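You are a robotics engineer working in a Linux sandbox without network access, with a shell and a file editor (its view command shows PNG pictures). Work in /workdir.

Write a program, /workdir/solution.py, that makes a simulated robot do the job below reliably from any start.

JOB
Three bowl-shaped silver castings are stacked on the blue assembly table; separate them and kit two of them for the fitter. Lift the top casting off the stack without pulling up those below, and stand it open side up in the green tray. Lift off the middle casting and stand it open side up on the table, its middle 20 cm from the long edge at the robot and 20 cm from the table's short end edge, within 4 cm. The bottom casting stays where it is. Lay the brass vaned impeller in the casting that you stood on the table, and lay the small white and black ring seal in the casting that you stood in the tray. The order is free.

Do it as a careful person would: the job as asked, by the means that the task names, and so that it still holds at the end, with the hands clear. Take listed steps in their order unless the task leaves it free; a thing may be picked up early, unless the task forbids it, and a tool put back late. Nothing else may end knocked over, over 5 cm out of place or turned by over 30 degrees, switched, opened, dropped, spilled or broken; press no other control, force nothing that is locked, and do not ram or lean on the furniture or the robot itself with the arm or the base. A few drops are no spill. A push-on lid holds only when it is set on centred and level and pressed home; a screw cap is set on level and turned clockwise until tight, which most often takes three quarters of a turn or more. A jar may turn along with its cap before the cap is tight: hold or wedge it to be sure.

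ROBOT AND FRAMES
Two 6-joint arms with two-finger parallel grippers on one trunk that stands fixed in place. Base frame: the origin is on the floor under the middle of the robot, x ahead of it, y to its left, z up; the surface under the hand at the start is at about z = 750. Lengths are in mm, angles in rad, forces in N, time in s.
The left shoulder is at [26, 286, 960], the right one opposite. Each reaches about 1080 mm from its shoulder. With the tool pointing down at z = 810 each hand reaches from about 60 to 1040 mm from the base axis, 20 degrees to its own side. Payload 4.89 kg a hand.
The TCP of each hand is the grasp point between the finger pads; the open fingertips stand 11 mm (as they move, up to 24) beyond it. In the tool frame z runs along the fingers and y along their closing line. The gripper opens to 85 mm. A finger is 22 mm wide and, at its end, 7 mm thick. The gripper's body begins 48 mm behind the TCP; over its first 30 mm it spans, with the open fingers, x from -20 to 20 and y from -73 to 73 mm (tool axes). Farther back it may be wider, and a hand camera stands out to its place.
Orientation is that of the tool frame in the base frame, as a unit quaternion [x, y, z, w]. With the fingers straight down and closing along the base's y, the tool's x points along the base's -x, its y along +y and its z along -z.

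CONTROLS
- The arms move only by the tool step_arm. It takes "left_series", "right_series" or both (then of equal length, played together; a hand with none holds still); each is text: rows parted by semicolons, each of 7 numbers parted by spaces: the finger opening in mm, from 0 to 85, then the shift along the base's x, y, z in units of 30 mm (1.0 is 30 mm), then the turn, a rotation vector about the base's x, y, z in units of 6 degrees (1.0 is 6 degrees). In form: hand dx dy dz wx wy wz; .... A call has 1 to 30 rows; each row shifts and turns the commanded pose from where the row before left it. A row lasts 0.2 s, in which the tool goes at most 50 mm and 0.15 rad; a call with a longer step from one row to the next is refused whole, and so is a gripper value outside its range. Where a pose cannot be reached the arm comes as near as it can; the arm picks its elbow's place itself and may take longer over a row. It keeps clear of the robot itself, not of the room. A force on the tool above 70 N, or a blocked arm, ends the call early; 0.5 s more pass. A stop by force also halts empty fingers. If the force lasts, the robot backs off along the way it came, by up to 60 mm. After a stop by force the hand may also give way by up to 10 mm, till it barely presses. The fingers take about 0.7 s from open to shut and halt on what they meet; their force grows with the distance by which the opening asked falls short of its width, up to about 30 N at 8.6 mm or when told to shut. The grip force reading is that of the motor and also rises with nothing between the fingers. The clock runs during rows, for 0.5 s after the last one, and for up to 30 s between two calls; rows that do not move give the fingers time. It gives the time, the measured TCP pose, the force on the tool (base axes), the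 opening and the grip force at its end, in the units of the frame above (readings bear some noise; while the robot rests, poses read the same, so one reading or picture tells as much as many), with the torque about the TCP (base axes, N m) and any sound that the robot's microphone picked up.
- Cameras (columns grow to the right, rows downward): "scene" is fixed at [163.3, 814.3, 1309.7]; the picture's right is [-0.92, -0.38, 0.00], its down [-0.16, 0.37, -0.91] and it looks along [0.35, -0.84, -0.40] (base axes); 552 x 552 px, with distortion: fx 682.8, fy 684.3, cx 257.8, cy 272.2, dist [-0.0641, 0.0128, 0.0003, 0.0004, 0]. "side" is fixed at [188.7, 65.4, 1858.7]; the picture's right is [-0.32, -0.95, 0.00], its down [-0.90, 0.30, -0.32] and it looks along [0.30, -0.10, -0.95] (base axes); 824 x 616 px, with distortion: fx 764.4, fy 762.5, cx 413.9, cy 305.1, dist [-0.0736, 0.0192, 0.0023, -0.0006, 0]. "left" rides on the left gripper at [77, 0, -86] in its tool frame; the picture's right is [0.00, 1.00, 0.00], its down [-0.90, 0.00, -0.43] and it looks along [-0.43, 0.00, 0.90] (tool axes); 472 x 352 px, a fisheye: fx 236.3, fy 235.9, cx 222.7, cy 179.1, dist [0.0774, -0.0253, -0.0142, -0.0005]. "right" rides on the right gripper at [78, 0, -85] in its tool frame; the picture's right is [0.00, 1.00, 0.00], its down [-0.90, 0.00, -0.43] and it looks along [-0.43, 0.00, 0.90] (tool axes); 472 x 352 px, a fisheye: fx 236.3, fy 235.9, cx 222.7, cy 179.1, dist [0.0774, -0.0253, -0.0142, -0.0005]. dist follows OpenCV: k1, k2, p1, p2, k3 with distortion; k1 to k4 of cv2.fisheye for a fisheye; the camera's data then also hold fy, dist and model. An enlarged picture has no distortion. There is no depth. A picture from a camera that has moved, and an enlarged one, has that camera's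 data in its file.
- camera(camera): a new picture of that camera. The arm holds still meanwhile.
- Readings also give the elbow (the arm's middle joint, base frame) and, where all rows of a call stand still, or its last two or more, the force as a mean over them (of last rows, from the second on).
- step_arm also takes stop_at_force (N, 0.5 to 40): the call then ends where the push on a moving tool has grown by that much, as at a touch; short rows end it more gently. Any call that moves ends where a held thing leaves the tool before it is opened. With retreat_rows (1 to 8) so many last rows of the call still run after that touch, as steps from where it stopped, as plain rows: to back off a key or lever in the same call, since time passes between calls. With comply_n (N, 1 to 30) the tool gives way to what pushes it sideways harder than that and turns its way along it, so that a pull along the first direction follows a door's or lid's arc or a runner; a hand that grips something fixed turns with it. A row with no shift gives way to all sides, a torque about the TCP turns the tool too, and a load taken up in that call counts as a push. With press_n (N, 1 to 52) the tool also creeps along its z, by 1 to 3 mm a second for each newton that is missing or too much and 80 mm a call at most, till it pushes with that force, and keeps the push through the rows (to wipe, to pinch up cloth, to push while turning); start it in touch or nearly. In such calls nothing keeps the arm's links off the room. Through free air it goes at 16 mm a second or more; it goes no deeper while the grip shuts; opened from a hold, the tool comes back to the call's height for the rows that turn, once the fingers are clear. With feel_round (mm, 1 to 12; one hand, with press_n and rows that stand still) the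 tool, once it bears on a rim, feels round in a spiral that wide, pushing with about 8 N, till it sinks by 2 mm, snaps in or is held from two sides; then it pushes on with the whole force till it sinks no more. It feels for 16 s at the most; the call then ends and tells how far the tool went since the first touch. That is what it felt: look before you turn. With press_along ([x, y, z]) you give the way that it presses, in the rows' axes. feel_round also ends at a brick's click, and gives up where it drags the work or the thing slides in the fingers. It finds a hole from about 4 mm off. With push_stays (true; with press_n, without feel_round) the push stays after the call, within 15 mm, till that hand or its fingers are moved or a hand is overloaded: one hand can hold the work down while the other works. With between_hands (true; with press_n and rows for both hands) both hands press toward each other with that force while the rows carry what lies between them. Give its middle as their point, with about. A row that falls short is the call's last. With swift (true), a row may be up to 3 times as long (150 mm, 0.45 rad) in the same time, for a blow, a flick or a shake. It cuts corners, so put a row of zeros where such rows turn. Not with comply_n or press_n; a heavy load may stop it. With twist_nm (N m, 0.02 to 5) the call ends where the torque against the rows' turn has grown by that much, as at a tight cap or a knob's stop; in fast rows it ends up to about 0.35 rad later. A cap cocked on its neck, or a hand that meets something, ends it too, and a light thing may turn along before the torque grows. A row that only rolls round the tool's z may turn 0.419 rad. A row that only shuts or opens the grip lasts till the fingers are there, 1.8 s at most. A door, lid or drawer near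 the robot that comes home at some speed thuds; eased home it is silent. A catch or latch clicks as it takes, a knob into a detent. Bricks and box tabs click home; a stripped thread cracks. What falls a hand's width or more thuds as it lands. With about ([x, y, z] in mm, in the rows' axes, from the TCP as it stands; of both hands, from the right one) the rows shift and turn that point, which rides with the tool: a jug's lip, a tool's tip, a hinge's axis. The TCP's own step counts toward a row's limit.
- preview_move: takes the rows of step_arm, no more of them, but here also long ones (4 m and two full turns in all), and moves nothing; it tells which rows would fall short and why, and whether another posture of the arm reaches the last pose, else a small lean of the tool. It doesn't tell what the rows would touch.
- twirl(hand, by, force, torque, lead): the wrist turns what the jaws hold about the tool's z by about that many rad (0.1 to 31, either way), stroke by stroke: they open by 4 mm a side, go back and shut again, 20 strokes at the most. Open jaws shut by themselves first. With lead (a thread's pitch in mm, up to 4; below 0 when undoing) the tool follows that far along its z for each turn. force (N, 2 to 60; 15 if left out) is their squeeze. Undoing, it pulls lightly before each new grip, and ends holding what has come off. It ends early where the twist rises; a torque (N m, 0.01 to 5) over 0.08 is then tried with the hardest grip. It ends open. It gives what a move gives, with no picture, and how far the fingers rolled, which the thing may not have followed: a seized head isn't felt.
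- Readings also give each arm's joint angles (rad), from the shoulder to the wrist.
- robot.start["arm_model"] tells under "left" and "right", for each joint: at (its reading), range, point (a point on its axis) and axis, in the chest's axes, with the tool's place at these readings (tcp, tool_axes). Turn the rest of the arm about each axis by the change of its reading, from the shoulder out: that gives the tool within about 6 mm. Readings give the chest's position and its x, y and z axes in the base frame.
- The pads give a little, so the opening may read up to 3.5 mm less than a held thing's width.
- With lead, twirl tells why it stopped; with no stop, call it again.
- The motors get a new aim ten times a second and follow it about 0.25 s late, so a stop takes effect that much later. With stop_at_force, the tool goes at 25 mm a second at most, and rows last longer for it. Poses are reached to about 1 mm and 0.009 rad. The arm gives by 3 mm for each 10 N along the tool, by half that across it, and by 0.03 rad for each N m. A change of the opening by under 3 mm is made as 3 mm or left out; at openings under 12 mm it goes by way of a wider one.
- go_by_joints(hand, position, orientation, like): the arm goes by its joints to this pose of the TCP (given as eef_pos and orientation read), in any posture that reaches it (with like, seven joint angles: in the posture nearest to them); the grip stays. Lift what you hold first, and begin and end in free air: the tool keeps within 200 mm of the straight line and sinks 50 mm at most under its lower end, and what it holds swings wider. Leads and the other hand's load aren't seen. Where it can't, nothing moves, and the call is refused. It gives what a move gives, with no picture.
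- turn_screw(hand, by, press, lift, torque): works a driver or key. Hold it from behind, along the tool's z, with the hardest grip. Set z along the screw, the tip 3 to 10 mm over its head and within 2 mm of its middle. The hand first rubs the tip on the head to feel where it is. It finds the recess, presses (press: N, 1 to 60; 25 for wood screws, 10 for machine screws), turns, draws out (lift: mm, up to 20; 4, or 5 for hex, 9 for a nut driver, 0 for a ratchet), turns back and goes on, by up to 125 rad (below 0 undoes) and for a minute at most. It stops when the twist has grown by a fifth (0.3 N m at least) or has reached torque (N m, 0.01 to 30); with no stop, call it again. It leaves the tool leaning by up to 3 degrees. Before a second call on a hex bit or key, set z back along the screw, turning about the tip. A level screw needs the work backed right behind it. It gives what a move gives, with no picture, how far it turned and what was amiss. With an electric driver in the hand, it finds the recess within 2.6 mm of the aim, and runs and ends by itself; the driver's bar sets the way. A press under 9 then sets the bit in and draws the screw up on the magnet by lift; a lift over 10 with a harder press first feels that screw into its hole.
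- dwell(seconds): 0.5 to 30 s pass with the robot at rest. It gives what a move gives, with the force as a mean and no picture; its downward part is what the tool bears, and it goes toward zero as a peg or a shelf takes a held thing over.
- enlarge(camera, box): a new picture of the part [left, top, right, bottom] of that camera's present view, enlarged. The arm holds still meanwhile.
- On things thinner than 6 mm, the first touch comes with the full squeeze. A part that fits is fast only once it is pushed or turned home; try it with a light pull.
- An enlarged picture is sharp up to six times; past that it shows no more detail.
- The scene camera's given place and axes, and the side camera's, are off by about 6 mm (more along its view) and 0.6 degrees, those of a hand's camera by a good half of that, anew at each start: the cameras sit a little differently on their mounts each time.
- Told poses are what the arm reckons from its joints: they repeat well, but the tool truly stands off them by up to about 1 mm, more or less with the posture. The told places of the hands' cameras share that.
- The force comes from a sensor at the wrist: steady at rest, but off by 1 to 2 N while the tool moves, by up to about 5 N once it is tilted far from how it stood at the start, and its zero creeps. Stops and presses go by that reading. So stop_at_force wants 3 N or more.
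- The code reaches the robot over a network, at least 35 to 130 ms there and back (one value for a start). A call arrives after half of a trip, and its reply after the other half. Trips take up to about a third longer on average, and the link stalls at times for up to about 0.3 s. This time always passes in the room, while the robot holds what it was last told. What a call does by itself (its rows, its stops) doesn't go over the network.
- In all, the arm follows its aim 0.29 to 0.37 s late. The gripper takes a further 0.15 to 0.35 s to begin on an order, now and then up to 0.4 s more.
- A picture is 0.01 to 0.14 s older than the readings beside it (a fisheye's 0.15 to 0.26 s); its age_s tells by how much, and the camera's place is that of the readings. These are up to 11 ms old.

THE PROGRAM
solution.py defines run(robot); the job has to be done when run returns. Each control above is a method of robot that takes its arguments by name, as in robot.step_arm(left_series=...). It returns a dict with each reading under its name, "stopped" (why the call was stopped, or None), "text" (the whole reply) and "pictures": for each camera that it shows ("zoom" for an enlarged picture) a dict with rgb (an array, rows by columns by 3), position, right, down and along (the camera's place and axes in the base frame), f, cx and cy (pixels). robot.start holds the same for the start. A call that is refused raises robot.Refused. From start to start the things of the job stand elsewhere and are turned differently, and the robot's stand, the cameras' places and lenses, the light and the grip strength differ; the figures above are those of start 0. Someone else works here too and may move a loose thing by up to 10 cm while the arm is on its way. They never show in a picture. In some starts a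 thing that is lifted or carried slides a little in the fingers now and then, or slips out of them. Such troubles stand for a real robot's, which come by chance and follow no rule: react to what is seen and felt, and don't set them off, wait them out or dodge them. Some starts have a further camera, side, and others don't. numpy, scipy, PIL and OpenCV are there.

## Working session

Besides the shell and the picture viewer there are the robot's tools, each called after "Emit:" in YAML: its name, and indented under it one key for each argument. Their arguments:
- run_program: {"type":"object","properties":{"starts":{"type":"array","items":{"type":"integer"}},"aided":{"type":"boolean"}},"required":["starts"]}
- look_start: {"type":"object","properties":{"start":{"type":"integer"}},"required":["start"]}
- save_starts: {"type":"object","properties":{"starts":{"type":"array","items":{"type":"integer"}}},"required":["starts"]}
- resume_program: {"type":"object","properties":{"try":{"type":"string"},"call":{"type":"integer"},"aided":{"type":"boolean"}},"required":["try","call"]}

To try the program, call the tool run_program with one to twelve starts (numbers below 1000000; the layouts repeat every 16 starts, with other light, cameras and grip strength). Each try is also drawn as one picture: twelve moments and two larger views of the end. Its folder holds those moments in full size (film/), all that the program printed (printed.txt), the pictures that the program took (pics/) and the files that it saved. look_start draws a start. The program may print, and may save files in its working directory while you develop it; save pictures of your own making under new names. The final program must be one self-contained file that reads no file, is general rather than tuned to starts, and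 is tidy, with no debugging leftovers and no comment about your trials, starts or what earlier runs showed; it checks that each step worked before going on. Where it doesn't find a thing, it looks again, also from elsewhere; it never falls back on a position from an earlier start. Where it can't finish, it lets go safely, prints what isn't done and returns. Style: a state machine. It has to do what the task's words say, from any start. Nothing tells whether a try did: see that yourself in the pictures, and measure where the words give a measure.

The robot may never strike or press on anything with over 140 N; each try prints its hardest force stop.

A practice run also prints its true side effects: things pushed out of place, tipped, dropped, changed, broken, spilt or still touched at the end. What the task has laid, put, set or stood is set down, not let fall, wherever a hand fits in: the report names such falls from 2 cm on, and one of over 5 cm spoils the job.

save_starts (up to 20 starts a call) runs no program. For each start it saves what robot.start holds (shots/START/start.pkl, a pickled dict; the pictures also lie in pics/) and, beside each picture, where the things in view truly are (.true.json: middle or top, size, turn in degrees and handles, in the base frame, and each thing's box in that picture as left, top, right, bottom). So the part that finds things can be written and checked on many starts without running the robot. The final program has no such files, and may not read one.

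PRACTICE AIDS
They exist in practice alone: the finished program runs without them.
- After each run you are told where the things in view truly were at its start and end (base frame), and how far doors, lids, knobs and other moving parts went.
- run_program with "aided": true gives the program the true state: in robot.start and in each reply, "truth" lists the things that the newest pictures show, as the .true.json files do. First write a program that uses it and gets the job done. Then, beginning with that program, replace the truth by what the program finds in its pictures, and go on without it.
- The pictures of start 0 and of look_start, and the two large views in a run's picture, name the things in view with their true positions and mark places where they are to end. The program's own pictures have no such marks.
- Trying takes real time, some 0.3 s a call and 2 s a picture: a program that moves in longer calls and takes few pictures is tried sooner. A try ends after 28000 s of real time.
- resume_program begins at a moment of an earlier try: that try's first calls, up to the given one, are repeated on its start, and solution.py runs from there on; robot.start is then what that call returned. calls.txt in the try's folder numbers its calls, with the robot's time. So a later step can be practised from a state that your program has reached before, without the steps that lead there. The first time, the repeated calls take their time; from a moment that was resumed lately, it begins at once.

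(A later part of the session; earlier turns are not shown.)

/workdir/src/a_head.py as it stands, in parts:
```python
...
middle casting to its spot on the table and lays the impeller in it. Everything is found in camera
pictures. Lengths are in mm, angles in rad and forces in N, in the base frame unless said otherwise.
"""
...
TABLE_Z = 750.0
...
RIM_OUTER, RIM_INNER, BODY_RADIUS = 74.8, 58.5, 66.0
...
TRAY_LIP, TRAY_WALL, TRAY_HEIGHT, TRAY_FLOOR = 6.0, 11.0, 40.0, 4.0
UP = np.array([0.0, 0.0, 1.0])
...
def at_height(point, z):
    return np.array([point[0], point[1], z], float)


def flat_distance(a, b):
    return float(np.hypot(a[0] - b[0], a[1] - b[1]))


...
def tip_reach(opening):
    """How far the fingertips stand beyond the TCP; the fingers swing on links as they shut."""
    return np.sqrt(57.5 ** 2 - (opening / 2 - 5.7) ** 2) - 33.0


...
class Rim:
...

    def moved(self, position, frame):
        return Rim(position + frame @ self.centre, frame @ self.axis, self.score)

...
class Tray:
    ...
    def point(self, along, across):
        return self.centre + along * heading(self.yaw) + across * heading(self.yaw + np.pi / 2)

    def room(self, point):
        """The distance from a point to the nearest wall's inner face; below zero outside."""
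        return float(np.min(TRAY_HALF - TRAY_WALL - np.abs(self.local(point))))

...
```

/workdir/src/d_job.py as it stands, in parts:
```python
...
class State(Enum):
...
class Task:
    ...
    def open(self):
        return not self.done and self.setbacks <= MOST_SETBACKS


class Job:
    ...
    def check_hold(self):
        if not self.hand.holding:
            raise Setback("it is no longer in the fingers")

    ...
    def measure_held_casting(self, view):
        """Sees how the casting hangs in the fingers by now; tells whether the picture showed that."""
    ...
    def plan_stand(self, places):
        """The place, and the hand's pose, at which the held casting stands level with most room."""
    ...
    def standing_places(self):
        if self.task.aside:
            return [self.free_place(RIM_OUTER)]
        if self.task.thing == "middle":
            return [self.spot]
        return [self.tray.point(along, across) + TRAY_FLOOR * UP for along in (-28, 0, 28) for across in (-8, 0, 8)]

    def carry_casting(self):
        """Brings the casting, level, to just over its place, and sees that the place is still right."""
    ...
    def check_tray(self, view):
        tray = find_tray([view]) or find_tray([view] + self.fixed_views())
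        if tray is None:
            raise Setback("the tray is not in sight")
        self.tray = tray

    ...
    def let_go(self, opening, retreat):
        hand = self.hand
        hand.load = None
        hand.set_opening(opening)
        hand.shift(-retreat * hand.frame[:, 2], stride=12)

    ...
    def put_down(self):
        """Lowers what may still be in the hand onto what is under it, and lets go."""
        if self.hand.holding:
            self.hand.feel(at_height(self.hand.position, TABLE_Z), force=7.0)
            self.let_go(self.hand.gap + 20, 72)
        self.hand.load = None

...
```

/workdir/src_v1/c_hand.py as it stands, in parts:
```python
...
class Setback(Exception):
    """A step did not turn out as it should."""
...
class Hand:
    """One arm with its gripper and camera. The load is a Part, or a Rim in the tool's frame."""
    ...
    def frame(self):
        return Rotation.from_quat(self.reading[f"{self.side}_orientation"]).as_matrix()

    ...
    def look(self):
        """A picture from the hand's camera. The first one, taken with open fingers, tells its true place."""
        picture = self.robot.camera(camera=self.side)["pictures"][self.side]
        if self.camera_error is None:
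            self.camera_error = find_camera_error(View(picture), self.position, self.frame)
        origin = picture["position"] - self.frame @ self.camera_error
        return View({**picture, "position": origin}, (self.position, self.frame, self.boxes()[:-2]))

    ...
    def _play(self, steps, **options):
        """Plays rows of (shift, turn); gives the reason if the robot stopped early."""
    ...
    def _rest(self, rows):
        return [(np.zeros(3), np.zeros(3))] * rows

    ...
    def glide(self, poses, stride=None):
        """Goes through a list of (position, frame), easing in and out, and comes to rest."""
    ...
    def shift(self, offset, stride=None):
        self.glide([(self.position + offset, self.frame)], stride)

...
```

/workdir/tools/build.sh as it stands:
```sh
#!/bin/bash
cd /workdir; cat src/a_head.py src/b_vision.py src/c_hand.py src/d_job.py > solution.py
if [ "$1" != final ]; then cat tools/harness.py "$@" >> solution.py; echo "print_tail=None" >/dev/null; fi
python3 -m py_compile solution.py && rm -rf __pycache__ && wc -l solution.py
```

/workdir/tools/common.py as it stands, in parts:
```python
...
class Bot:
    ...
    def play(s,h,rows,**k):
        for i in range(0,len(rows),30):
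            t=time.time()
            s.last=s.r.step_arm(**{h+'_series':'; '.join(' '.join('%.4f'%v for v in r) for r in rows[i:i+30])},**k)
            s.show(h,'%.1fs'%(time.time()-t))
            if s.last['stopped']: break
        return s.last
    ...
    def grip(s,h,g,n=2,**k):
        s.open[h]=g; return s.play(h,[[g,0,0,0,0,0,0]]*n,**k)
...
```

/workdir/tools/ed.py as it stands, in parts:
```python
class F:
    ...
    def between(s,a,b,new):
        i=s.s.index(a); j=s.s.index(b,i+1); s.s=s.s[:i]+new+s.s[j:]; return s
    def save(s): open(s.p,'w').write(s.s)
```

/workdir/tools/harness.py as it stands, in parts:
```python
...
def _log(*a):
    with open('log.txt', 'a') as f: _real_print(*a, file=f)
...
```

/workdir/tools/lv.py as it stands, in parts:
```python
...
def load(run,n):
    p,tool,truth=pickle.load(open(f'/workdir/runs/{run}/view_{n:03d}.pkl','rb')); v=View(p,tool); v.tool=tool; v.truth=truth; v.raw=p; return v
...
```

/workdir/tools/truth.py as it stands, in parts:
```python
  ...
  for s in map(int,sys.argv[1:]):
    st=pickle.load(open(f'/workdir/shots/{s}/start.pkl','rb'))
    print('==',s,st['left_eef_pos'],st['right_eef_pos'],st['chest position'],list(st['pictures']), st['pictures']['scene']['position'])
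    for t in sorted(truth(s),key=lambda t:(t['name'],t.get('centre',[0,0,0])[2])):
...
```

View /workdir/runs/011_start33/film.png

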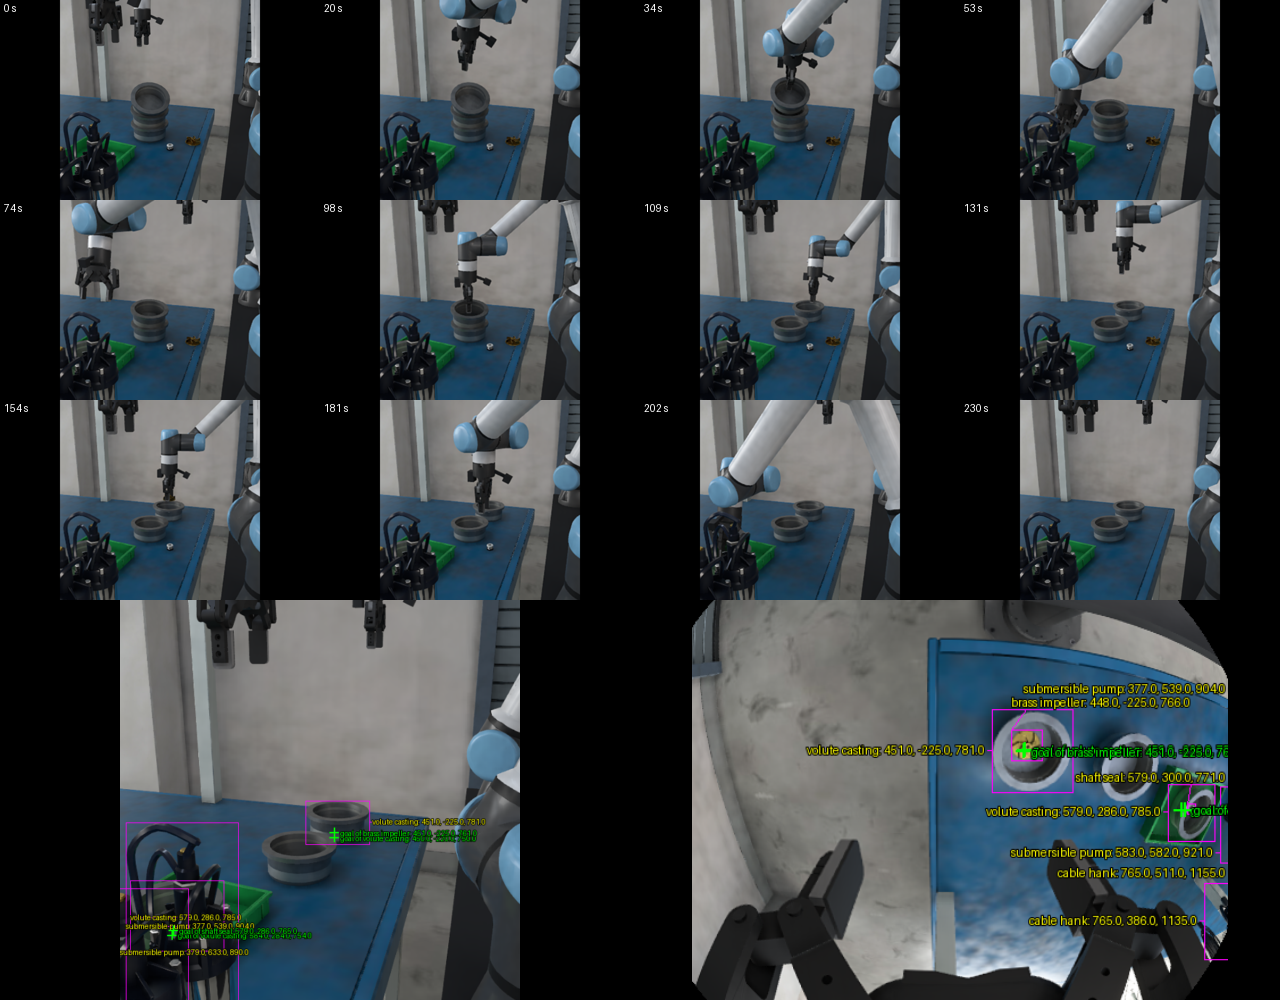

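```bash
cd /workdir; cat > /tmp/e2.py <<'EOF'
import sys; sys.path.insert(0,'/workdir')
from tools.ed import F
F('a_head').sub('CLEAR_RIM = 0.7','LEAST_BITE = 27.0  # how far the fingertips must reach past the rim for a casting to be carried on\nCLEAR_RIM = 0.7').save()
f=F('d_job')
f.between('    def carry_casting(self):','    def check_tray','''    def carry_casting(self):
        """Brings the casting, level, to just over its place, and sees that the place is still right.
        One that has slid down to the fingertips is put down where it is."""
        hand = self.hand
        to_tray = self.task.thing == "top" and not self.task.aside
        hover = (TRAY_HEIGHT + 24 if to_tray else 42) * UP
        places = self.standing_places()
        for trip, tolerance in enumerate(np.radians([0, 2.5, 2.5, 5, 15])):
            if trip:
                self.place, position, frame = self.plan_stand(places)
                self.go(position + hover, frame)
                places = [self.place]
            self.check_hold()
            view = hand.look()
            self.measure_held_casting(view)
            held = self.held_casting
            if (held.centre - hand.position - tip_reach(hand.gap) * hand.frame[:, 2]) @ held.axis < LEAST_BITE:
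                self.put_down()
                return State.CHECK_CASTING
            if trip and to_tray:
                self.check_tray(view)
            if trip and to_tray and self.tray.room(self.place) < BODY_RADIUS + 12:
                places = self.standing_places()
            elif held.tilt < tolerance and flat_distance(held.base, self.place) < 90 * tolerance:
                return State.STAND_CASTING
        raise Setback("the casting does not hang level over its place")

''')
f.sub('''        if self.hand.holding:
            self.hand.feel(at_height(self.hand.position, TABLE_Z), force=7.0)
            self.let_go(self.hand.gap + 20, 72)
        self.hand.load = None
''','''        hand = self.hand
        if hand.holding:
            hand.feel(at_height(hand.position, TABLE_Z), force=7.0)
            if isinstance(hand.load, Rim):
                self.castings[self.task.thing] = self.held_casting
            self.let_go(hand.gap + 20, 72)
        hand.load = None
''')
f.save()
EOF
python3 /tmp/e2.py
cat > tools/x_fault.py <<'EOF'


# ---- fault injection (development only)
import os as _os, zlib as _zlib, json as _json
_FAULTS = _json.load(open('/workdir/tools/faults.json')) if False else FAULT_TABLE
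_inner_run = run
def run(robot):
    key = '%.0f,%.0f' % tuple(robot.start['left_eef_pos'][:2]) + ',%.1f' % robot.start['pictures']['scene']['position'][0]
    fault = _FAULTS.get(key)
    _log('FAULT', key, fault, _os.getcwd())
    if fault: _install(fault)
    _inner_run(robot)
def _install(fault):
    kind, thing = fault[0], fault[1]
    left = [fault[3] if len(fault) > 3 else 1]
    if kind == 'drop':      # open the fingers at a share of the first carrying trip
        share = fault[2]; go = Job.go
        def go2(self, position, frame, hand=None):
            h = hand or self.hand
            if not (left[0] and h.load and self.task.thing == thing): return go(self, position, frame, hand)
            left[0] -= 1; play = h._play
            def play2(steps, **o):
                h._play = play; n = max(1, int(len(steps) * share)); play(steps[:n]); keep = h.opening
                h.opening = min(85, h.gap + 30); play(h._rest(5)); h.opening = keep; play(h._rest(5)); _log('FAULT dropped')
                return 'injected drop'
            h._play = play2
            return go(self, position, frame, hand)
        Job.go = go2
    if kind == 'dropat':    # carry a part to a place of our choosing and let it fall there
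        go = Job.go
        def go2(self, position, frame, hand=None):
            h = hand or self.hand
            if not (left[0] and h.load and self.task.thing == thing): return go(self, position, frame, hand)
            left[0] -= 1
            where, a, b, z, lean = fault[2]
            p = {'tray': lambda: self.tray.point(a, b), 'spot': lambda: self.spot + [a, b, 0]}.get(where, lambda: self.castings[where].centre + [a, b, 0])()
            fr = Rotation.from_rotvec(np.radians(lean) * h.frame[:, 1]).as_matrix() @ h.frame
            piv = h.load.base if isinstance(h.load, Rim) else np.array([0, 0, h.load.foot_reach])
            go(self, at_height(p, TABLE_Z + max(z, 110)) - fr @ piv, fr); h.glide([(at_height(p, TABLE_Z + z) - fr @ piv, fr)])
            keep = h.opening; h.opening = min(85, h.gap + 30); h._play(h._rest(5)); h.shift(70 * UP); h.opening = keep; h._play(h._rest(5)); _log('FAULT dropped')
            raise Setback('injected drop')
        Job.go = go2
    if kind == 'shallow':   # grip less deeply than the program believes, as if it had slid at once
        feel = Hand.feel; grip = Job.grip_casting
        def grip2(self):
            if not (left[0] and self.task.thing == thing): return grip(self)
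            left[0] -= 1; h = self.hand
            def feel2(target, **k):
                del h.feel; return feel(h, target - fault[2] * h.frame[:, 2], **k)
            h.feel = feel2
            r = grip(self); return r
        Job.grip_casting = grip2
        pg = Job.plan_rim_grip
    if kind == 'blind':     # the held casting is never seen after the first look
        m = Job.measure_held_casting
        Job.measure_held_casting = lambda self, view: False if self.task.thing == thing else m(self, view)
        _install(['shallow', thing, fault[2]])
EOF
cat > tools/mkfault.py <<'EOF'
import sys,pickle,json,subprocess
# usage: mkfault.py '{"0":["drop","top",0.3],...}'
tab={}
for s,f in eval(sys.argv[1]).items():
    st=pickle.load(open(f'/workdir/shots/{s}/start.pkl','rb'))
    tab['%.0f,%.0f'%tuple(st['left_eef_pos'][:2])+',%.1f'%st['pictures']['scene']['position'][0]]=f
src=open('/workdir/tools/x_fault.py').read().replace("_json.load(open('/workdir/tools/faults.json')) if False else FAULT_TABLE",repr(tab))
open('/tmp/x_fault_built.py','w').write(src)
subprocess.run(['/workdir/tools/build.sh','/tmp/x_fault_built.py'])
EOF
ls shots | tr '\n' ' '; python3 tools/mkfault.py '{0:["drop","top",0.15],2:["drop","top",0.4],4:["drop","top",0.65],5:["drop","top",0.9],8:["drop","middle",0.15],9:["drop","middle",0.35],11:["drop","middle",0.6],13:["shallow","top",15],14:["shallow","middle",18],16:["shallow","top",27],18:["shallow","middle",28],20:["blind","middle",20]}'
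```

```text
0 1 10 11 12 13 14 15 16 17 18 19 2 20 21 22 23 24 25 26 27 28 29 3 30 31 32 33 34 35 36 37 38 39 4 40 41 42 43 44 45 46 47 48 49 5 50 51 52 53 54 55 6 7 8 9 1455 solution.py
```

Emit:
run_program:
  starts: [0,2,4,5,8,9,11,13,14,16,18,20]
  aided: true

```text
start 0: the program ran to its end; ended at 267 s after 138 calls; force stops 0; side effects: none; picture: runs/012_start0/film.png
truly, at the start (base frame, mm): volute casting middle [517.0, -45.0, 897.0], turned -96.0 degrees; finished tray top [654.0, 247.0, 754.0], turned 116.0 degrees; volute casting middle [522.0, -54.0, 841.0], turned -90.0 degrees; brass impeller middle [363.0, -347.0, 758.0], turned 146.0 degrees; shaft seal middle [476.0, 73.0, 759.0], turned 120.0 degrees; cable hank middle [815.0, 336.0, 1135.0], turned -90.0 degrees; finished tray middle [654.0, 247.0, 770.0], turned 116.0 degrees; volute casting middle [520.0, -50.0, 781.0], turned -90.0 degrees; cable hank middle [815.0, 461.0, 1155.0], turned -90.0 degrees; submersible pump middle [427.0, 489.0, 904.0], turned -84.0 degrees
truly, at the end (base frame, mm): volute casting middle [642.0, 243.0, 785.0], turned -76.0 degrees; finished tray top [654.0, 247.0, 754.0], turned 116.0 degrees; volute casting middle [498.0, -270.0, 781.0], turned -112.0 degrees; line end top [550.0, -100.0, 750.0], turned -90.0 degrees; brass impeller middle [496.0, -271.0, 766.0], turned 145.0 degrees; shaft seal middle [642.0, 257.0, 771.0], turned 69.0 degrees; submersible pump middle [427.0, 489.0, 904.0], turned -84.0 degrees; submersible pump middle [429.0, 583.0, 890.0], turned -94.0 degrees; cable hank middle [815.0, 336.0, 1135.0], turned -90.0 degrees; cable hank middle [815.0, 461.0, 1155.0], turned -90.0 degrees; submersible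 pump middle [633.0, 532.0, 921.0], turned -96.0 degrees
CARRY_CASTING (top): injected drop
done: stand the top casting in the tray
done: stand the middle casting on its spot
done: lay the impeller in the casting on the table
done: lay the seal in the casting in the tray

start 2: the program ran to its end; ended at 289 s after 152 calls; force stops 2, the hardest at 96 N; side effects: casting was dropped, not set down; picture: runs/012_start2/film.png
truly, at the start (base frame, mm): volute casting middle [517.0, -45.0, 897.0], turned -96.0 degrees; finished tray top [739.0, 153.0, 754.0], turned 79.0 degrees; volute casting middle [522.0, -54.0, 841.0], turned -90.0 degrees; brass impeller middle [365.0, 93.0, 758.0], turned 78.0 degrees; shaft seal middle [341.0, -11.0, 759.0], turned -90.0 degrees; cable hank middle [815.0, 336.0, 1135.0], turned -90.0 degrees; cable hank middle [815.0, 461.0, 1155.0], turned -90.0 degrees; submersible pump middle [427.0, 489.0, 904.0], turned -84.0 degrees; submersible pump middle [633.0, 532.0, 921.0], turned -96.0 degrees; finished tray middle [739.0, 153.0, 770.0], turned 79.0 degrees; cable hank middle [815.0, 586.0, 1175.0], turned -90.0 degrees; volute casting middle [520.0, -50.0, 781.0], turned -90.0 degrees; submersible pump middle [429.0, 583.0, 890.0], turned -94.0 degrees
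truly, at the end (base frame, mm): volute casting middle [619.0, -18.0, 817.0], turned -96.0 degrees; finished tray top [739.0, 153.0, 754.0], turned 79.0 degrees; volute casting middle [497.0, -267.0, 781.0], turned -83.0 degrees; line end top [550.0, -100.0, 750.0], turned -90.0 degrees; brass impeller middle [494.0, -266.0, 766.0], turned 76.0 degrees; shaft seal middle [341.0, -11.0, 759.0], turned -90.0 degrees; submersible pump middle [427.0, 489.0, 904.0], turned -84.0 degrees; submersible pump middle [429.0, 583.0, 890.0], turned -94.0 degrees; cable hank middle [815.0, 336.0, 1135.0], turned -90.0 degrees; cable hank middle [815.0, 461.0, 1155.0], turned -90.0 degrees; submersible pump middle [633.0, 532.0, 921.0], turned -96.0 degrees
CARRY_CASTING (top): injected drop
not found: top
CARRY_CASTING (middle): stopped in row 16 (right hand): the force on the tool passed its limit at 86 N (the readings are from after the stop); the commanded pose is now the measured one
CARRY_CASTING (middle): stopped in row 5 (right hand): the force on the tool passed its limit at 96 N (the readings are from after the stop); the commanded pose is now the measured one
not found: top
NOT DONE: stand the top casting in the tray
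done: stand the middle casting on its spot
done: lay the impeller in the casting on the table
NOT DONE: lay the seal in the casting in the tray

start 4: the program ran to its end; ended at 287 s after 142 calls; force stops 0; side effects: none; picture: runs/012_start4/film.png
truly, at the start (base frame, mm): volute casting middle [567.0, 5.0, 897.0], turned -96.0 degrees; finished tray top [470.0, 286.0, 754.0], turned -114.0 degrees; volute casting middle [572.0, -4.0, 841.0], turned -90.0 degrees; brass impeller middle [406.0, -230.0, 758.0], turned -4.0 degrees; shaft seal middle [426.0, 2.0, 759.0], turned -85.0 degrees; cable hank middle [865.0, 386.0, 1135.0], turned -90.0 degrees; finished tray middle [470.0, 286.0, 770.0], turned -114.0 degrees; volute casting middle [570.0, 0.0, 781.0], turned -90.0 degrees; cable hank middle [865.0, 511.0, 1155.0], turned -90.0 degrees; submersible pump middle [477.0, 539.0, 904.0], turned -84.0 degrees
truly, at the end (base frame, mm): volute casting middle [464.0, 252.0, 785.0], turned 40.0 degrees; finished tray top [470.0, 286.0, 754.0], turned -113.0 degrees; volute casting middle [551.0, -220.0, 781.0], turned -112.0 degrees; line end top [600.0, -50.0, 750.0], turned -90.0 degrees; brass impeller middle [549.0, -220.0, 766.0], turned -4.0 degrees; shaft seal middle [464.0, 268.0, 771.0], turned -175.0 degrees; submersible pump middle [477.0, 539.0, 904.0], turned -84.0 degrees; submersible pump middle [479.0, 633.0, 890.0], turned -94.0 degrees; finished tray middle [470.0, 286.0, 770.0], turned -113.0 degrees
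CARRY_CASTING (top): injected drop
done: stand the top casting in the tray
done: stand the middle casting on its spot
done: lay the impeller in the casting on the table
done: lay the seal in the casting in the tray

start 5: the program ran to its end; ended at 220 s after 114 calls; force stops 0; side effects: casting was dropped, not set down; volute casting was let fall 6 cm into its place; picture: runs/012_start5/film.png
truly, at the start (base frame, mm): volute casting middle [567.0, 55.0, 897.0], turned -96.0 degrees; finished tray top [682.0, 289.0, 754.0], turned 96.0 degrees; volute casting middle [572.0, 46.0, 841.0], turned -90.0 degrees; brass impeller middle [438.0, 66.0, 758.0], turned 90.0 degrees; shaft seal middle [418.0, 173.0, 759.0], turned 99.0 degrees; volute casting middle [570.0, 50.0, 781.0], turned -90.0 degrees; submersible pump middle [477.0, 589.0, 904.0], turned -84.0 degrees; cable hank middle [865.0, 436.0, 1135.0], turned -90.0 degrees
truly, at the end (base frame, mm): volute casting middle [672.0, 277.0, 785.0], turned -99.0 degrees; finished tray top [682.0, 289.0, 754.0], turned 96.0 degrees; volute casting middle [549.0, -167.0, 781.0], turned -117.0 degrees; line end top [600.0, 0.0, 750.0], turned -90.0 degrees; brass impeller middle [548.0, -168.0, 766.0], turned 90.0 degrees; shaft seal middle [669.0, 290.0, 771.0], turned 101.0 degrees; submersible pump middle [477.0, 589.0, 904.0], turned -84.0 degrees
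CARRY_CASTING (top): injected drop
done: stand the top casting in the tray
done: stand the middle casting on its spot
done: lay the impeller in the casting on the table
done: lay the seal in the casting in the tray

start 8: the program ran to its end; ended at 300 s after 153 calls; force stops 0; side effects: none; picture: runs/012_start8/film.png
truly, at the start (base frame, mm): volute casting middle [517.0, 5.0, 897.0], turned -96.0 degrees; finished tray top [695.0, 356.0, 754.0], turned 26.0 degrees; volute casting middle [522.0, -4.0, 841.0], turned -90.0 degrees; line end top [550.0, -50.0, 750.0], turned -90.0 degrees; brass impeller middle [374.0, -226.0, 758.0], turned 168.0 degrees; shaft seal middle [397.0, 39.0, 759.0], turned -89.0 degrees; cable hank middle [815.0, 386.0, 1135.0], turned -90.0 degrees; volute casting middle [520.0, 0.0, 781.0], turned -90.0 degrees; cable hank middle [815.0, 511.0, 1155.0], turned -90.0 degrees
truly, at the end (base frame, mm): volute casting middle [698.0, 349.0, 785.0], turned -149.0 degrees; finished tray top [695.0, 356.0, 754.0], turned 26.0 degrees; volute casting middle [500.0, -218.0, 781.0], turned -93.0 degrees; line end top [550.0, -50.0, 750.0], turned -90.0 degrees; brass impeller middle [498.0, -218.0, 766.0], turned 170.0 degrees; shaft seal middle [698.0, 361.0, 771.0], turned -158.0 degrees; submersible pump middle [427.0, 539.0, 904.0], turned -84.0 degrees; cable hank middle [815.0, 386.0, 1135.0], turned -90.0 degrees; submersible pump middle [429.0, 633.0, 890.0], turned -94.0 degrees; cable hank middle [815.0, 511.0, 1155.0], turned -90.0 degrees
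CARRY_CASTING (middle): injected drop
GRIP_PART (impeller): the fingers shut to 46 mm, which is not the impeller
done: stand the top casting in the tray
done: stand the middle casting on its spot
done: lay the impeller in the casting on the table
done: lay the seal in the casting in the tray

start 9: the program ran to its end; ended at 297 s after 150 calls; force stops 0; side effects: none; picture: runs/012_start9/film.png
truly, at the start (base frame, mm): volute casting middle [467.0, -45.0, 897.0], turned -96.0 degrees; finished tray top [394.0, 236.0, 754.0], turned 29.0 degrees; volute casting middle [472.0, -54.0, 841.0], turned -90.0 degrees; brass impeller middle [305.0, -180.0, 758.0], turned 120.0 degrees; shaft seal middle [292.0, 2.0, 759.0], turned 88.0 degrees; cable hank middle [765.0, 336.0, 1135.0], turned -90.0 degrees; volute casting middle [470.0, -50.0, 781.0], turned -90.0 degrees; finished tray middle [394.0, 236.0, 770.0], turned 29.0 degrees; cable hank middle [765.0, 461.0, 1155.0], turned -90.0 degrees
truly, at the end (base frame, mm): volute casting middle [398.0, 228.0, 785.0], turned -146.0 degrees; finished tray top [394.0, 236.0, 754.0], turned 29.0 degrees; volute casting middle [451.0, -269.0, 781.0], turned -88.0 degrees; line end top [500.0, -100.0, 750.0], turned -90.0 degrees; brass impeller middle [448.0, -268.0, 766.0], turned 122.0 degrees; shaft seal middle [397.0, 242.0, 771.0], turned -3.0 degrees; submersible pump middle [377.0, 489.0, 904.0], turned -84.0 degrees; cable hank middle [765.0, 336.0, 1135.0], turned -90.0 degrees; cable hank middle [765.0, 461.0, 1155.0], turned -90.0 degrees; submersible pump middle [379.0, 583.0, 890.0], turned -94.0 degrees; submersible pump middle [583.0, 532.0, 921.0], turned -96.0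 degrees
CARRY_CASTING (middle): injected drop
GRIP_PART (impeller): the fingers met something on the way down
done: stand the top casting in the tray
done: stand the middle casting on its spot
done: lay the impeller in the casting on the table
done: lay the seal in the casting in the tray

start 11: the program ran to its end; ended at 273 s after 140 calls; force stops 0; side effects: none; picture: runs/012_start11/film.png
truly, at the start (base frame, mm): volute casting middle [567.0, 5.0, 897.0], turned -96.0 degrees; finished tray top [740.0, 196.0, 754.0], turned -4.0 degrees; volute casting middle [572.0, -4.0, 841.0], turned -90.0 degrees; line end top [600.0, -50.0, 750.0], turned -90.0 degrees; brass impeller middle [415.0, -219.0, 758.0], turned 24.0 degrees; shaft seal middle [391.0, 162.0, 759.0], turned -106.0 degrees; cable hank middle [865.0, 386.0, 1135.0], turned -90.0 degrees
truly, at the end (base frame, mm): volute casting middle [739.0, 193.0, 785.0], turned -179.0 degrees; finished tray top [740.0, 196.0, 754.0], turned -4.0 degrees; volute casting middle [552.0, -219.0, 781.0], turned -103.0 degrees; line end top [600.0, -50.0, 750.0], turned -90.0 degrees; brass impeller middle [549.0, -220.0, 766.0], turned 23.0 degrees; shaft seal middle [740.0, 204.0, 771.0], turned -108.0 degrees; submersible pump middle [477.0, 539.0, 904.0], turned -84.0 degrees; submersible pump middle [479.0, 633.0, 890.0], turned -94.0 degrees
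CARRY_CASTING (middle): injected drop
done: stand the top casting in the tray
done: stand the middle casting on its spot
done: lay the impeller in the casting on the table
done: lay the seal in the casting in the tray

start 13: the program ran to its end; ended at 233 s after 116 calls; force stops 0; side effects: none; picture: runs/012_start13/film.png
truly, at the start (base frame, mm): volute casting middle [567.0, -45.0, 897.0], turned -96.0 degrees; finished tray top [769.0, 205.0, 754.0], turned -165.0 degrees; volute casting middle [572.0, -54.0, 841.0], turned -90.0 degrees; line end top [600.0, -100.0, 750.0], turned -90.0 degrees; brass impeller middle [425.0, -317.0, 758.0], turned 95.0 degrees; shaft seal middle [410.0, -11.0, 759.0], turned -170.0 degrees; cable hank middle [865.0, 336.0, 1135.0], turned -90.0 degrees; volute casting middle [570.0, -50.0, 781.0], turned -90.0 degrees; finished tray middle [769.0, 205.0, 770.0], turned -165.0 degrees; cable hank middle [865.0, 461.0, 1155.0], turned -90.0 degrees; submersible pump middle [477.0, 489.0, 904.0], turned -84.0 degrees
truly, at the end (base frame, mm): volute casting middle [739.0, 205.0, 785.0], turned -123.0 degrees; finished tray top [769.0, 205.0, 754.0], turned -165.0 degrees; volute casting middle [550.0, -265.0, 781.0], turned -117.0 degrees; line end top [600.0, -100.0, 750.0], turned -90.0 degrees; brass impeller middle [546.0, -266.0, 766.0], turned 96.0 degrees; shaft seal middle [738.0, 220.0, 771.0], turned 102.0 degrees; submersible pump middle [477.0, 489.0, 904.0], turned -84.0 degrees; submersible pump middle [479.0, 583.0, 890.0], turned -94.0 degrees
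done: stand the top casting in the tray
done: stand the middle casting on its spot
done: lay the impeller in the casting on the table
done: lay the seal in the casting in the tray

start 14: the program ran to its end; ended at 252 s after 128 calls; force stops 0; side effects: none; picture: runs/012_start14/film.png
truly, at the start (base frame, mm): volute casting middle [517.0, 5.0, 897.0], turned -96.0 degrees; finished tray top [619.0, 244.0, 754.0], turned 15.0 degrees; volute casting middle [522.0, -4.0, 841.0], turned -90.0 degrees; brass impeller middle [352.0, -156.0, 758.0], turned -7.0 degrees; shaft seal middle [363.0, 220.0, 759.0], turned 129.0 degrees; cable hank middle [815.0, 386.0, 1135.0], turned -90.0 degrees; finished tray middle [619.0, 244.0, 770.0], turned 15.0 degrees; volute casting middle [520.0, 0.0, 781.0], turned -90.0 degrees; submersible pump middle [427.0, 539.0, 904.0], turned -84.0 degrees; cable hank middle [815.0, 511.0, 1155.0], turned -90.0 degrees; submersible pump middle [633.0, 582.0, 921.0], turned -96.0 degrees
truly, at the end (base frame, mm): volute casting middle [622.0, 250.0, 785.0], turned -148.0 degrees; finished tray top [619.0, 244.0, 754.0], turned 15.0 degrees; volute casting middle [502.0, -204.0, 781.0], turned -122.0 degrees; line end top [550.0, -50.0, 750.0], turned -90.0 degrees; brass impeller middle [501.0, -204.0, 766.0], turned -9.0 degrees; shaft seal middle [621.0, 264.0, 771.0], turned 112.0 degrees; submersible pump middle [427.0, 539.0, 904.0], turned -84.0 degrees; submersible pump middle [429.0, 633.0, 890.0], turned -94.0 degrees; cable hank middle [815.0, 386.0, 1135.0], turned -90.0 degrees; cable hank middle [815.0, 511.0, 1155.0], turned -90.0 degrees
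CARRY_CASTING (middle): stopped in row 17 (right hand): the held thing left the tool; the commanded pose is now the measured one
CARRY_PART (seal): stopped in row 5 (left hand): the held thing left the tool; the commanded pose is now the measured one
done: stand the top casting in the tray
done: stand the middle casting on its spot
done: lay the impeller in the casting on the table
done: lay the seal in the casting in the tray

start 16: the program ran to its end; ended at 263 s after 142 calls; force stops 0; side effects: none; picture: runs/012_start16/film.png
truly, at the start (base frame, mm): volute casting middle [517.0, -45.0, 897.0], turned -96.0 degrees; finished tray top [654.0, 247.0, 754.0], turned 116.0 degrees; volute casting middle [522.0, -54.0, 841.0], turned -90.0 degrees; brass impeller middle [363.0, -347.0, 758.0], turned 146.0 degrees; shaft seal middle [476.0, 73.0, 759.0], turned 120.0 degrees; volute casting middle [520.0, -50.0, 781.0], turned -90.0 degrees; cable hank middle [815.0, 336.0, 1135.0], turned -90.0 degrees
truly, at the end (base frame, mm): volute casting middle [645.0, 243.0, 785.0], turned -113.0 degrees; finished tray top [654.0, 247.0, 754.0], turned 116.0 degrees; volute casting middle [500.0, -271.0, 781.0], turned -118.0 degrees; line end top [550.0, -100.0, 750.0], turned -90.0 degrees; brass impeller middle [497.0, -273.0, 766.0], turned 146.0 degrees; shaft seal middle [642.0, 257.0, 771.0], turned 103.0 degrees; submersible pump middle [427.0, 489.0, 904.0], turned -84.0 degrees; submersible pump middle [429.0, 583.0, 890.0], turned -94.0 degrees; cable hank middle [815.0, 336.0, 1135.0], turned -90.0 degrees; cable hank middle [815.0, 461.0, 1155.0], turned -90.0 degrees; submersible pump middle [633.0, 532.0, 921.0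], turned -96.0 degrees
CHECK_CASTING (top): the casting does not stand as it should
done: stand the top casting in the tray
done: stand the middle casting on its spot
done: lay the impeller in the casting on the table
done: lay the seal in the casting in the tray

start 18: the program ran to its end; ended at 267 s after 140 calls; force stops 0; side effects: none; picture: runs/012_start18/film.png
truly, at the start (base frame, mm): volute casting middle [517.0, -45.0, 897.0], turned -96.0 degrees; finished tray top [739.0, 153.0, 754.0], turned 79.0 degrees; volute casting middle [522.0, -54.0, 841.0], turned -90.0 degrees; brass impeller middle [365.0, 93.0, 758.0], turned 78.0 degrees; shaft seal middle [341.0, -11.0, 759.0], turned -90.0 degrees; cable hank middle [815.0, 336.0, 1135.0], turned -90.0 degrees; submersible pump middle [427.0, 489.0, 904.0], turned -84.0 degrees; cable hank middle [815.0, 461.0, 1155.0], turned -90.0 degrees; finished tray middle [739.0, 153.0, 770.0], turned 79.0 degrees; submersible pump middle [633.0, 532.0, 921.0], turned -96.0 degrees; volute casting middle [520.0, -50.0, 781.0], turned -90.0 degrees; submersible pump middle [429.0, 583.0, 890.0], turned -94.0 degrees
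truly, at the end (base frame, mm): volute casting middle [731.0, 153.0, 785.0], turned -114.0 degrees; finished tray top [739.0, 153.0, 754.0], turned 79.0 degrees; volute casting middle [503.0, -265.0, 781.0], turned -114.0 degrees; line end top [550.0, -100.0, 750.0], turned -90.0 degrees; brass impeller middle [500.0, -265.0, 766.0], turned 75.0 degrees; shaft seal middle [732.0, 168.0, 771.0], turned -180.0 degrees; submersible pump middle [427.0, 489.0, 904.0], turned -84.0 degrees; submersible pump middle [429.0, 583.0, 890.0], turned -94.0 degrees; cable hank middle [815.0, 336.0, 1135.0], turned -90.0 degrees; cable hank middle [815.0, 461.0, 1155.0], turned -90.0 degrees; submersible pump middle [633.0, 532.0, 921.0], turned -96.0 degrees
CHECK_CASTING (middle): the casting does not stand as it should
done: stand the top casting in the tray
done: stand the middle casting on its spot
done: lay the impeller in the casting on the table
done: lay the seal in the casting in the tray

start 20: the program ran to its end; ended at 222 s after 115 calls; force stops 0; side effects: none; picture: runs/012_start20/film.png
truly, at the start (base frame, mm): volute casting middle [567.0, 5.0, 897.0], turned -96.0 degrees; finished tray top [470.0, 286.0, 754.0], turned -114.0 degrees; volute casting middle [572.0, -4.0, 841.0], turned -90.0 degrees; brass impeller middle [406.0, -230.0, 758.0], turned -4.0 degrees; shaft seal middle [426.0, 2.0, 759.0], turned -85.0 degrees; volute casting middle [570.0, 0.0, 781.0], turned -90.0 degrees; finished tray middle [470.0, 286.0, 770.0], turned -114.0 degrees; cable hank middle [865.0, 386.0, 1135.0], turned -90.0 degrees
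truly, at the end (base frame, mm): volute casting middle [474.0, 280.0, 785.0], turned -113.0 degrees; finished tray top [470.0, 286.0, 754.0], turned -114.0 degrees; volute casting middle [548.0, -226.0, 781.0], turned -120.0 degrees; line end top [600.0, -50.0, 750.0], turned -90.0 degrees; brass impeller middle [545.0, -227.0, 766.0], turned -5.0 degrees; shaft seal middle [473.0, 295.0, 771.0], turned -175.0 degrees; submersible pump middle [477.0, 539.0, 904.0], turned -84.0 degrees; submersible pump middle [479.0, 633.0, 890.0], turned -94.0 degrees; finished tray middle [470.0, 286.0, 770.0], turned -114.0 degrees
done: stand the top casting in the tray
done: stand the middle casting on its spot
done: lay the impeller in the casting on the table
done: lay the seal in the casting in the tray
```

View /workdir/runs/012_start2/film.png

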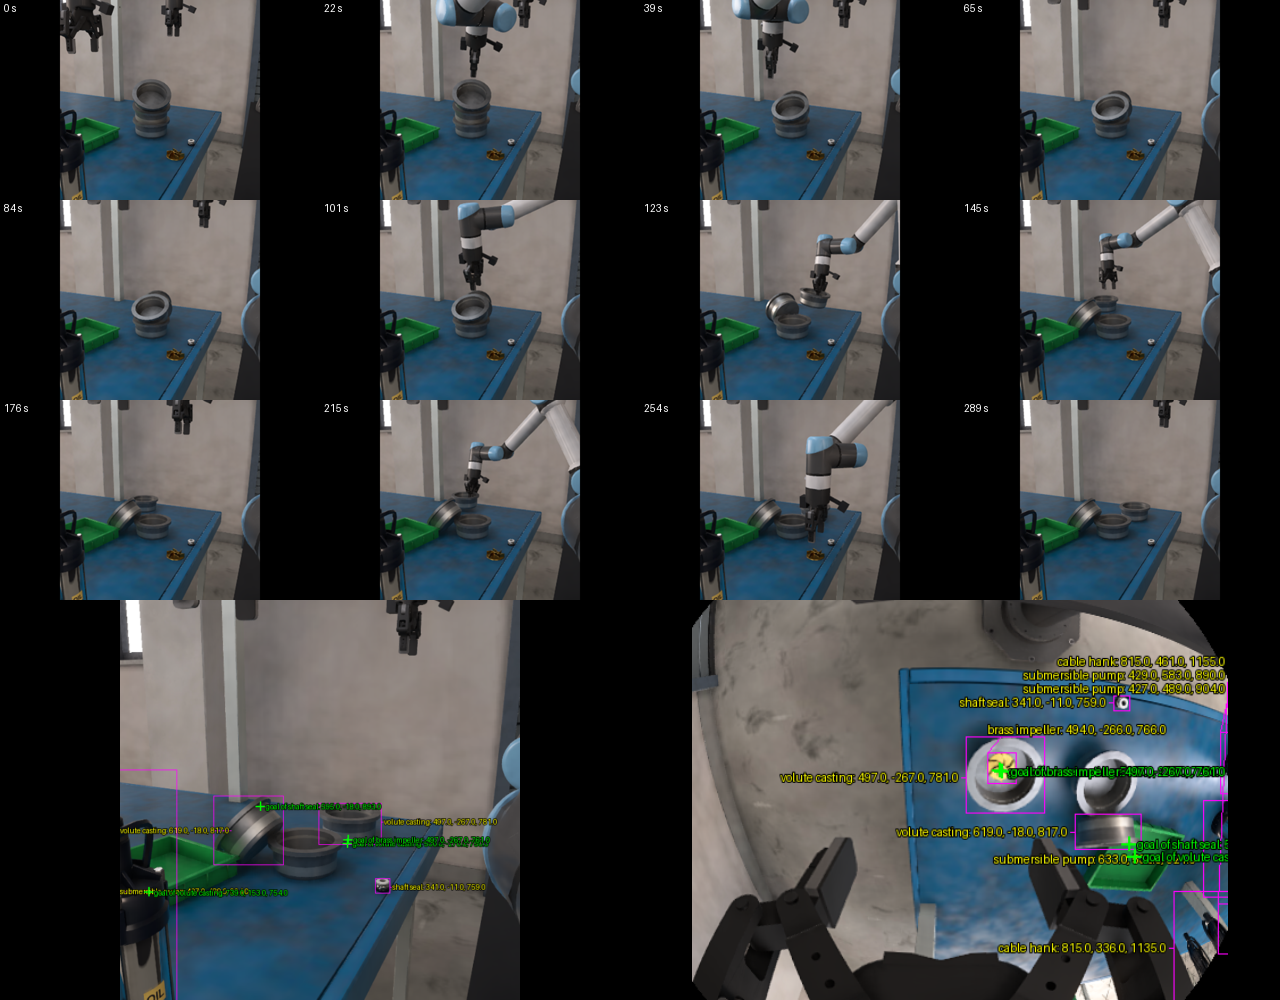

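```bash
cd /workdir; awk '/FAULT dropped/{p=1} /> FIND_PART/{p=0} p' runs/012_start2/log.txt | cut -c1-170 | grep -v -E 'gap 8[45]' | head -64; echo; for f in runs/*/log.txt; do awk -v f=$f '/left the tool|no longer in/{s=1} s&&/> FIND_PART/{s=2;next} s==2&&/^  > /{print f, $0; s=0}' $f; done
```

```text
FAULT dropped
!!! CARRY_CASTING (top): injected drop
  > RECOVER top t42
      #23 t42.9 l [ 595.6  -34.7 1002.6] F [-0.5, 1.0, 0.7] gap 0.0  
  > SURVEY top t43
      #24 t46.8 l [ 400.7  380.  1190.5] F [0.0, 0.0, -0.2] gap 0.0  
      #26 cam right vol:549,-177,818/77 vol:520,-51,841/27 bra:365,93,758/0 sha:341,-11,759/0 vol:520,-50,781/0
      #30 cam left vol:549,-177,818/77 vol:520,-51,841/27 bra:365,93,758/0 sha:341,-11,759/0 vol:520,-50,781/0
    find_rims(2) 1.9s: ['[518.9 -39.8 868.9] tilt 32.4 score 0.88 err [ 0.1 -5.4  1.8]']
      #32 cam left vol:549,-177,818/77 vol:520,-51,841/27 bra:365,93,758/0 sha:341,-11,759/0 vol:520,-50,781/0 fin:739,153,770/0
    find_rims(2) 2.1s: ['[517.1 -38.  869.7] tilt 27.7 score 0.93 err [-1.9 -1.4  1.3]']
      #35 cam right vol:549,-177,818/77 vol:520,-51,841/27 bra:365,93,758/0 sha:341,-11,759/0 vol:520,-50,781/0
    find_rims(2) 2.0s: ['[517.9 -37.  869.4] tilt 27.5 score 0.95 err [-1.7 -0.3  0.9]']
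      #37 cam right vol:549,-177,818/77 vol:520,-51,841/27 bra:365,93,758/0 sha:341,-11,759/0 vol:520,-50,781/0
    find_rims(2) 1.9s: ['[517.5 -36.9 868.2] tilt 27.1 score 0.99 err [-2.  -0.  -0.4]']
      #40 cam left vol:549,-177,818/77 vol:520,-51,841/27 bra:365,93,758/0 sha:341,-11,759/0
    find_rims(2) 1.9s: ['[516.2 -38.1 869.1] tilt 27.6 score 0.97 err [-3.1 -1.4  0.6]']
      #43 cam right vol:549,-177,818/77 vol:520,-51,841/27 bra:365,93,758/0 sha:341,-11,759/0
    find_rims(2) 1.9s: ['[515.8 -41.4 871.1] tilt 23.2 score 0.80 err [-3.  -2.6  1.6]', '[ 541.5 -168.4  835.2] tilt 39.5 score 0.49 err [10.9  1.4 -6.7]']
      #44 cam scene vol:549,-177,818/77 vol:520,-51,841/27 bra:365,93,758/0 sha:341,-11,759/0
      #45 cam side vol:549,-177,818/77 vol:520,-51,841/27 bra:365,93,758/0 sha:341,-11,759/0
    find_rims(2) 2.9s: ['[530.8 -59.8 873.6] tilt 21.6 score 0.57 err [ 12.3 -20.1   3.8]']
!!! not found: top
  > CHOOSE top t87
  > FIND_CASTING middle t87
      #47 cam right vol:549,-177,818/77 vol:520,-51,841/27 bra:365,93,758/0 sha:341,-11,759/0 vol:520,-50,781/0 fin:739,153,770/0
    find_rims(1) 0.5s: ['[518.5 -36.8 869.1] tilt 27.3 score 0.94 err [-1.2  0.   0.5]']
      #49 cam right vol:549,-177,818/77 vol:520,-51,841/27 bra:365,93,758/0 sha:341,-11,759/0 vol:520,-50,781/0 fin:739,153,770/0
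    find_rims(2) 0.5s: ['[518.7 -36.9 869.1] tilt 27.3 score 0.95 err [-1.  -0.1  0.5]']
  > GRIP_CASTING middle t97
      #50 t99.3 r [552.5 -81.2 993.9] F [0.1, -0.1, 0.0] gap 44.0  
      #51 t101.2 r [516.2 -82.4 952.1] F [0.2, 0.1, -0.1] gap 44.0  
      #52 cam right vol:549,-177,818/77 vol:520,-51,841/27 bra:365,93,758/0 sha:341,-11,759/0 vol:520,-50,781/0 fin:739,153,770/0
    track_rim(1) 0.0s: [519.1 -36.6 868.9] tilt 27.3 score 0.93 err [-0.5  0.2  0.3]
      #53 t106.6 r [ 516.4 -103.   876.3] F [0.7, -0.3, 0.7] gap 44.0 5.0 
      #54 t107.9 r [ 516.4 -102.9  876.2] F [0.4, -0.5, 1.1] gap 44.0  
      #55 t109.8 r [ 516.8 -102.9  875.6] F [2.5, 0.3, 0.8] gap 13.7  
      #56 t112.1 r [ 516.  -103.1  898.2] F [0.2, -0.4, -4.4] gap 13.2  
      #57 t113.5 r [ 516.  -103.1  898.2] F [0.0, -0.5, -4.0] gap 13.2  
  > CARRY_CASTING middle t114
      #58 cam right vol:549,-177,818/77 vol:511,-51,863/26 bra:365,93,758/0 sha:341,-11,759/0 vol:511,-44,781/0 fin:739,153,770/0
    track_rim(1) 0.7s: [508.9 -37.1 891.3] tilt 26.1 score 0.91 err [0.3 0.4 0.4]
      #59 t117.9 r [ 500.3 -302.4  900.2] F [-3.9, 1.4, 5.7] gap 19.3  stopped in row 16 (right hand): the force on the tool passed its limit at 86 N (the readin
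!!! CARRY_CASTING (middle): stopped in row 16 (right hand): the force on the tool passed its limit at 86 N (the readings are from after the stop); the commanded pose is n
  > RECOVER middle t118
      #60 t119.2 r [ 499.8 -302.6  901.2] F [-4.2, 0.2, 6.0] gap 19.3  
  > CARRY_CASTING middle t119
      #61 cam right vol:542,-222,829/100 vol:491,-241,916/21 bra:365,93,758/0 sha:341,-11,759/0 vol:511,-44,781/0
    track_rim(1) 0.8s: [ 487.8 -249.7  940.3] tilt 15.7 score 0.64 err [ 1.2 -1.6 -5.5]
    track_rim(1) 0.7s: [ 487.1 -246.9  932.3] tilt 10.9 score 0.54 err [ -4.7  -0.1 -14.1]
    track_rim(1) 0.8s: [ 503.  -224.3  907.4] tilt 16.7 score 0.49 err [  5.9  23.2 -38.3]
      #62 t123.0 r [ 496.  -323.9  850.6] F [0.2, -0.4, -6.2] gap 13.7  stopped in row 5 (right hand): the force on the tool passed its limit at 96 N (the reading
!!! CARRY_CASTING (middle): stopped in row 5 (right hand): the force on the tool passed its limit at 96 N (the readings are from after the stop); the commanded pose is no
  > RECOVER middle t123
      #63 t124.3 r [ 499.6 -320.5  886.8] F [-0.6, 1.3, -5.7] gap 13.7  
  > CARRY_CASTING middle t124
      #64 cam right vol:619,-18,817/52 vol:503,-258,889/15 bra:365,93,758/0 sha:341,-11,759/0 vol:510,-42,781/0
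    track_rim(1) 0.7s: [ 496.2 -262.4  920.3] tilt 14.7 score 0.86 err [-0.4  0.2  1.3]
      #65 t128.5 r [ 686.9 -391.3  830.1] F [-0.5, 0.6, -3.7] gap 13.7  
      #66 cam right vol:619,-18,817/52 vol:692,-329,823/1 bra:365,93,758/0 sha:341,-11,759/0 vol:510,-42,781/0
    track_rim(1) 0.0s: [ 691.5 -328.8  854.1] tilt 0.3 score 0.91 err [-0.4  0.1  0.1]
  > STAND_CASTING middle t128
      #67 t129.9 r [ 686.9 -391.3  830. ] F [-0.8, 0.5, -4.1] gap 13.7  
      #68 t132.2 r [ 687.  -391.6  797.4] F [-1.0, -0.2, -3.9] gap 13.7 4.0 

runs/008_start12/log.txt   > GRIP_PART impeller t186
runs/008_start7/log.txt   > GRIP_PART impeller t170
runs/008_start7/log.txt   > GRIP_PART impeller t207
runs/009_start1/log.txt   > GRIP_PART impeller t161
runs/009_start1/log.txt   > GRIP_PART impeller t195
runs/009_start10/log.txt   > GRIP_PART impeller t168
runs/011_start15/log.txt   > GRIP_PART impeller t169
runs/011_start33/log.txt   > GRIP_PART impeller t137
runs/012_start14/log.txt   > GRIP_PART impeller t125
runs/012_start14/log.txt   > GRIP_PART seal t201
```

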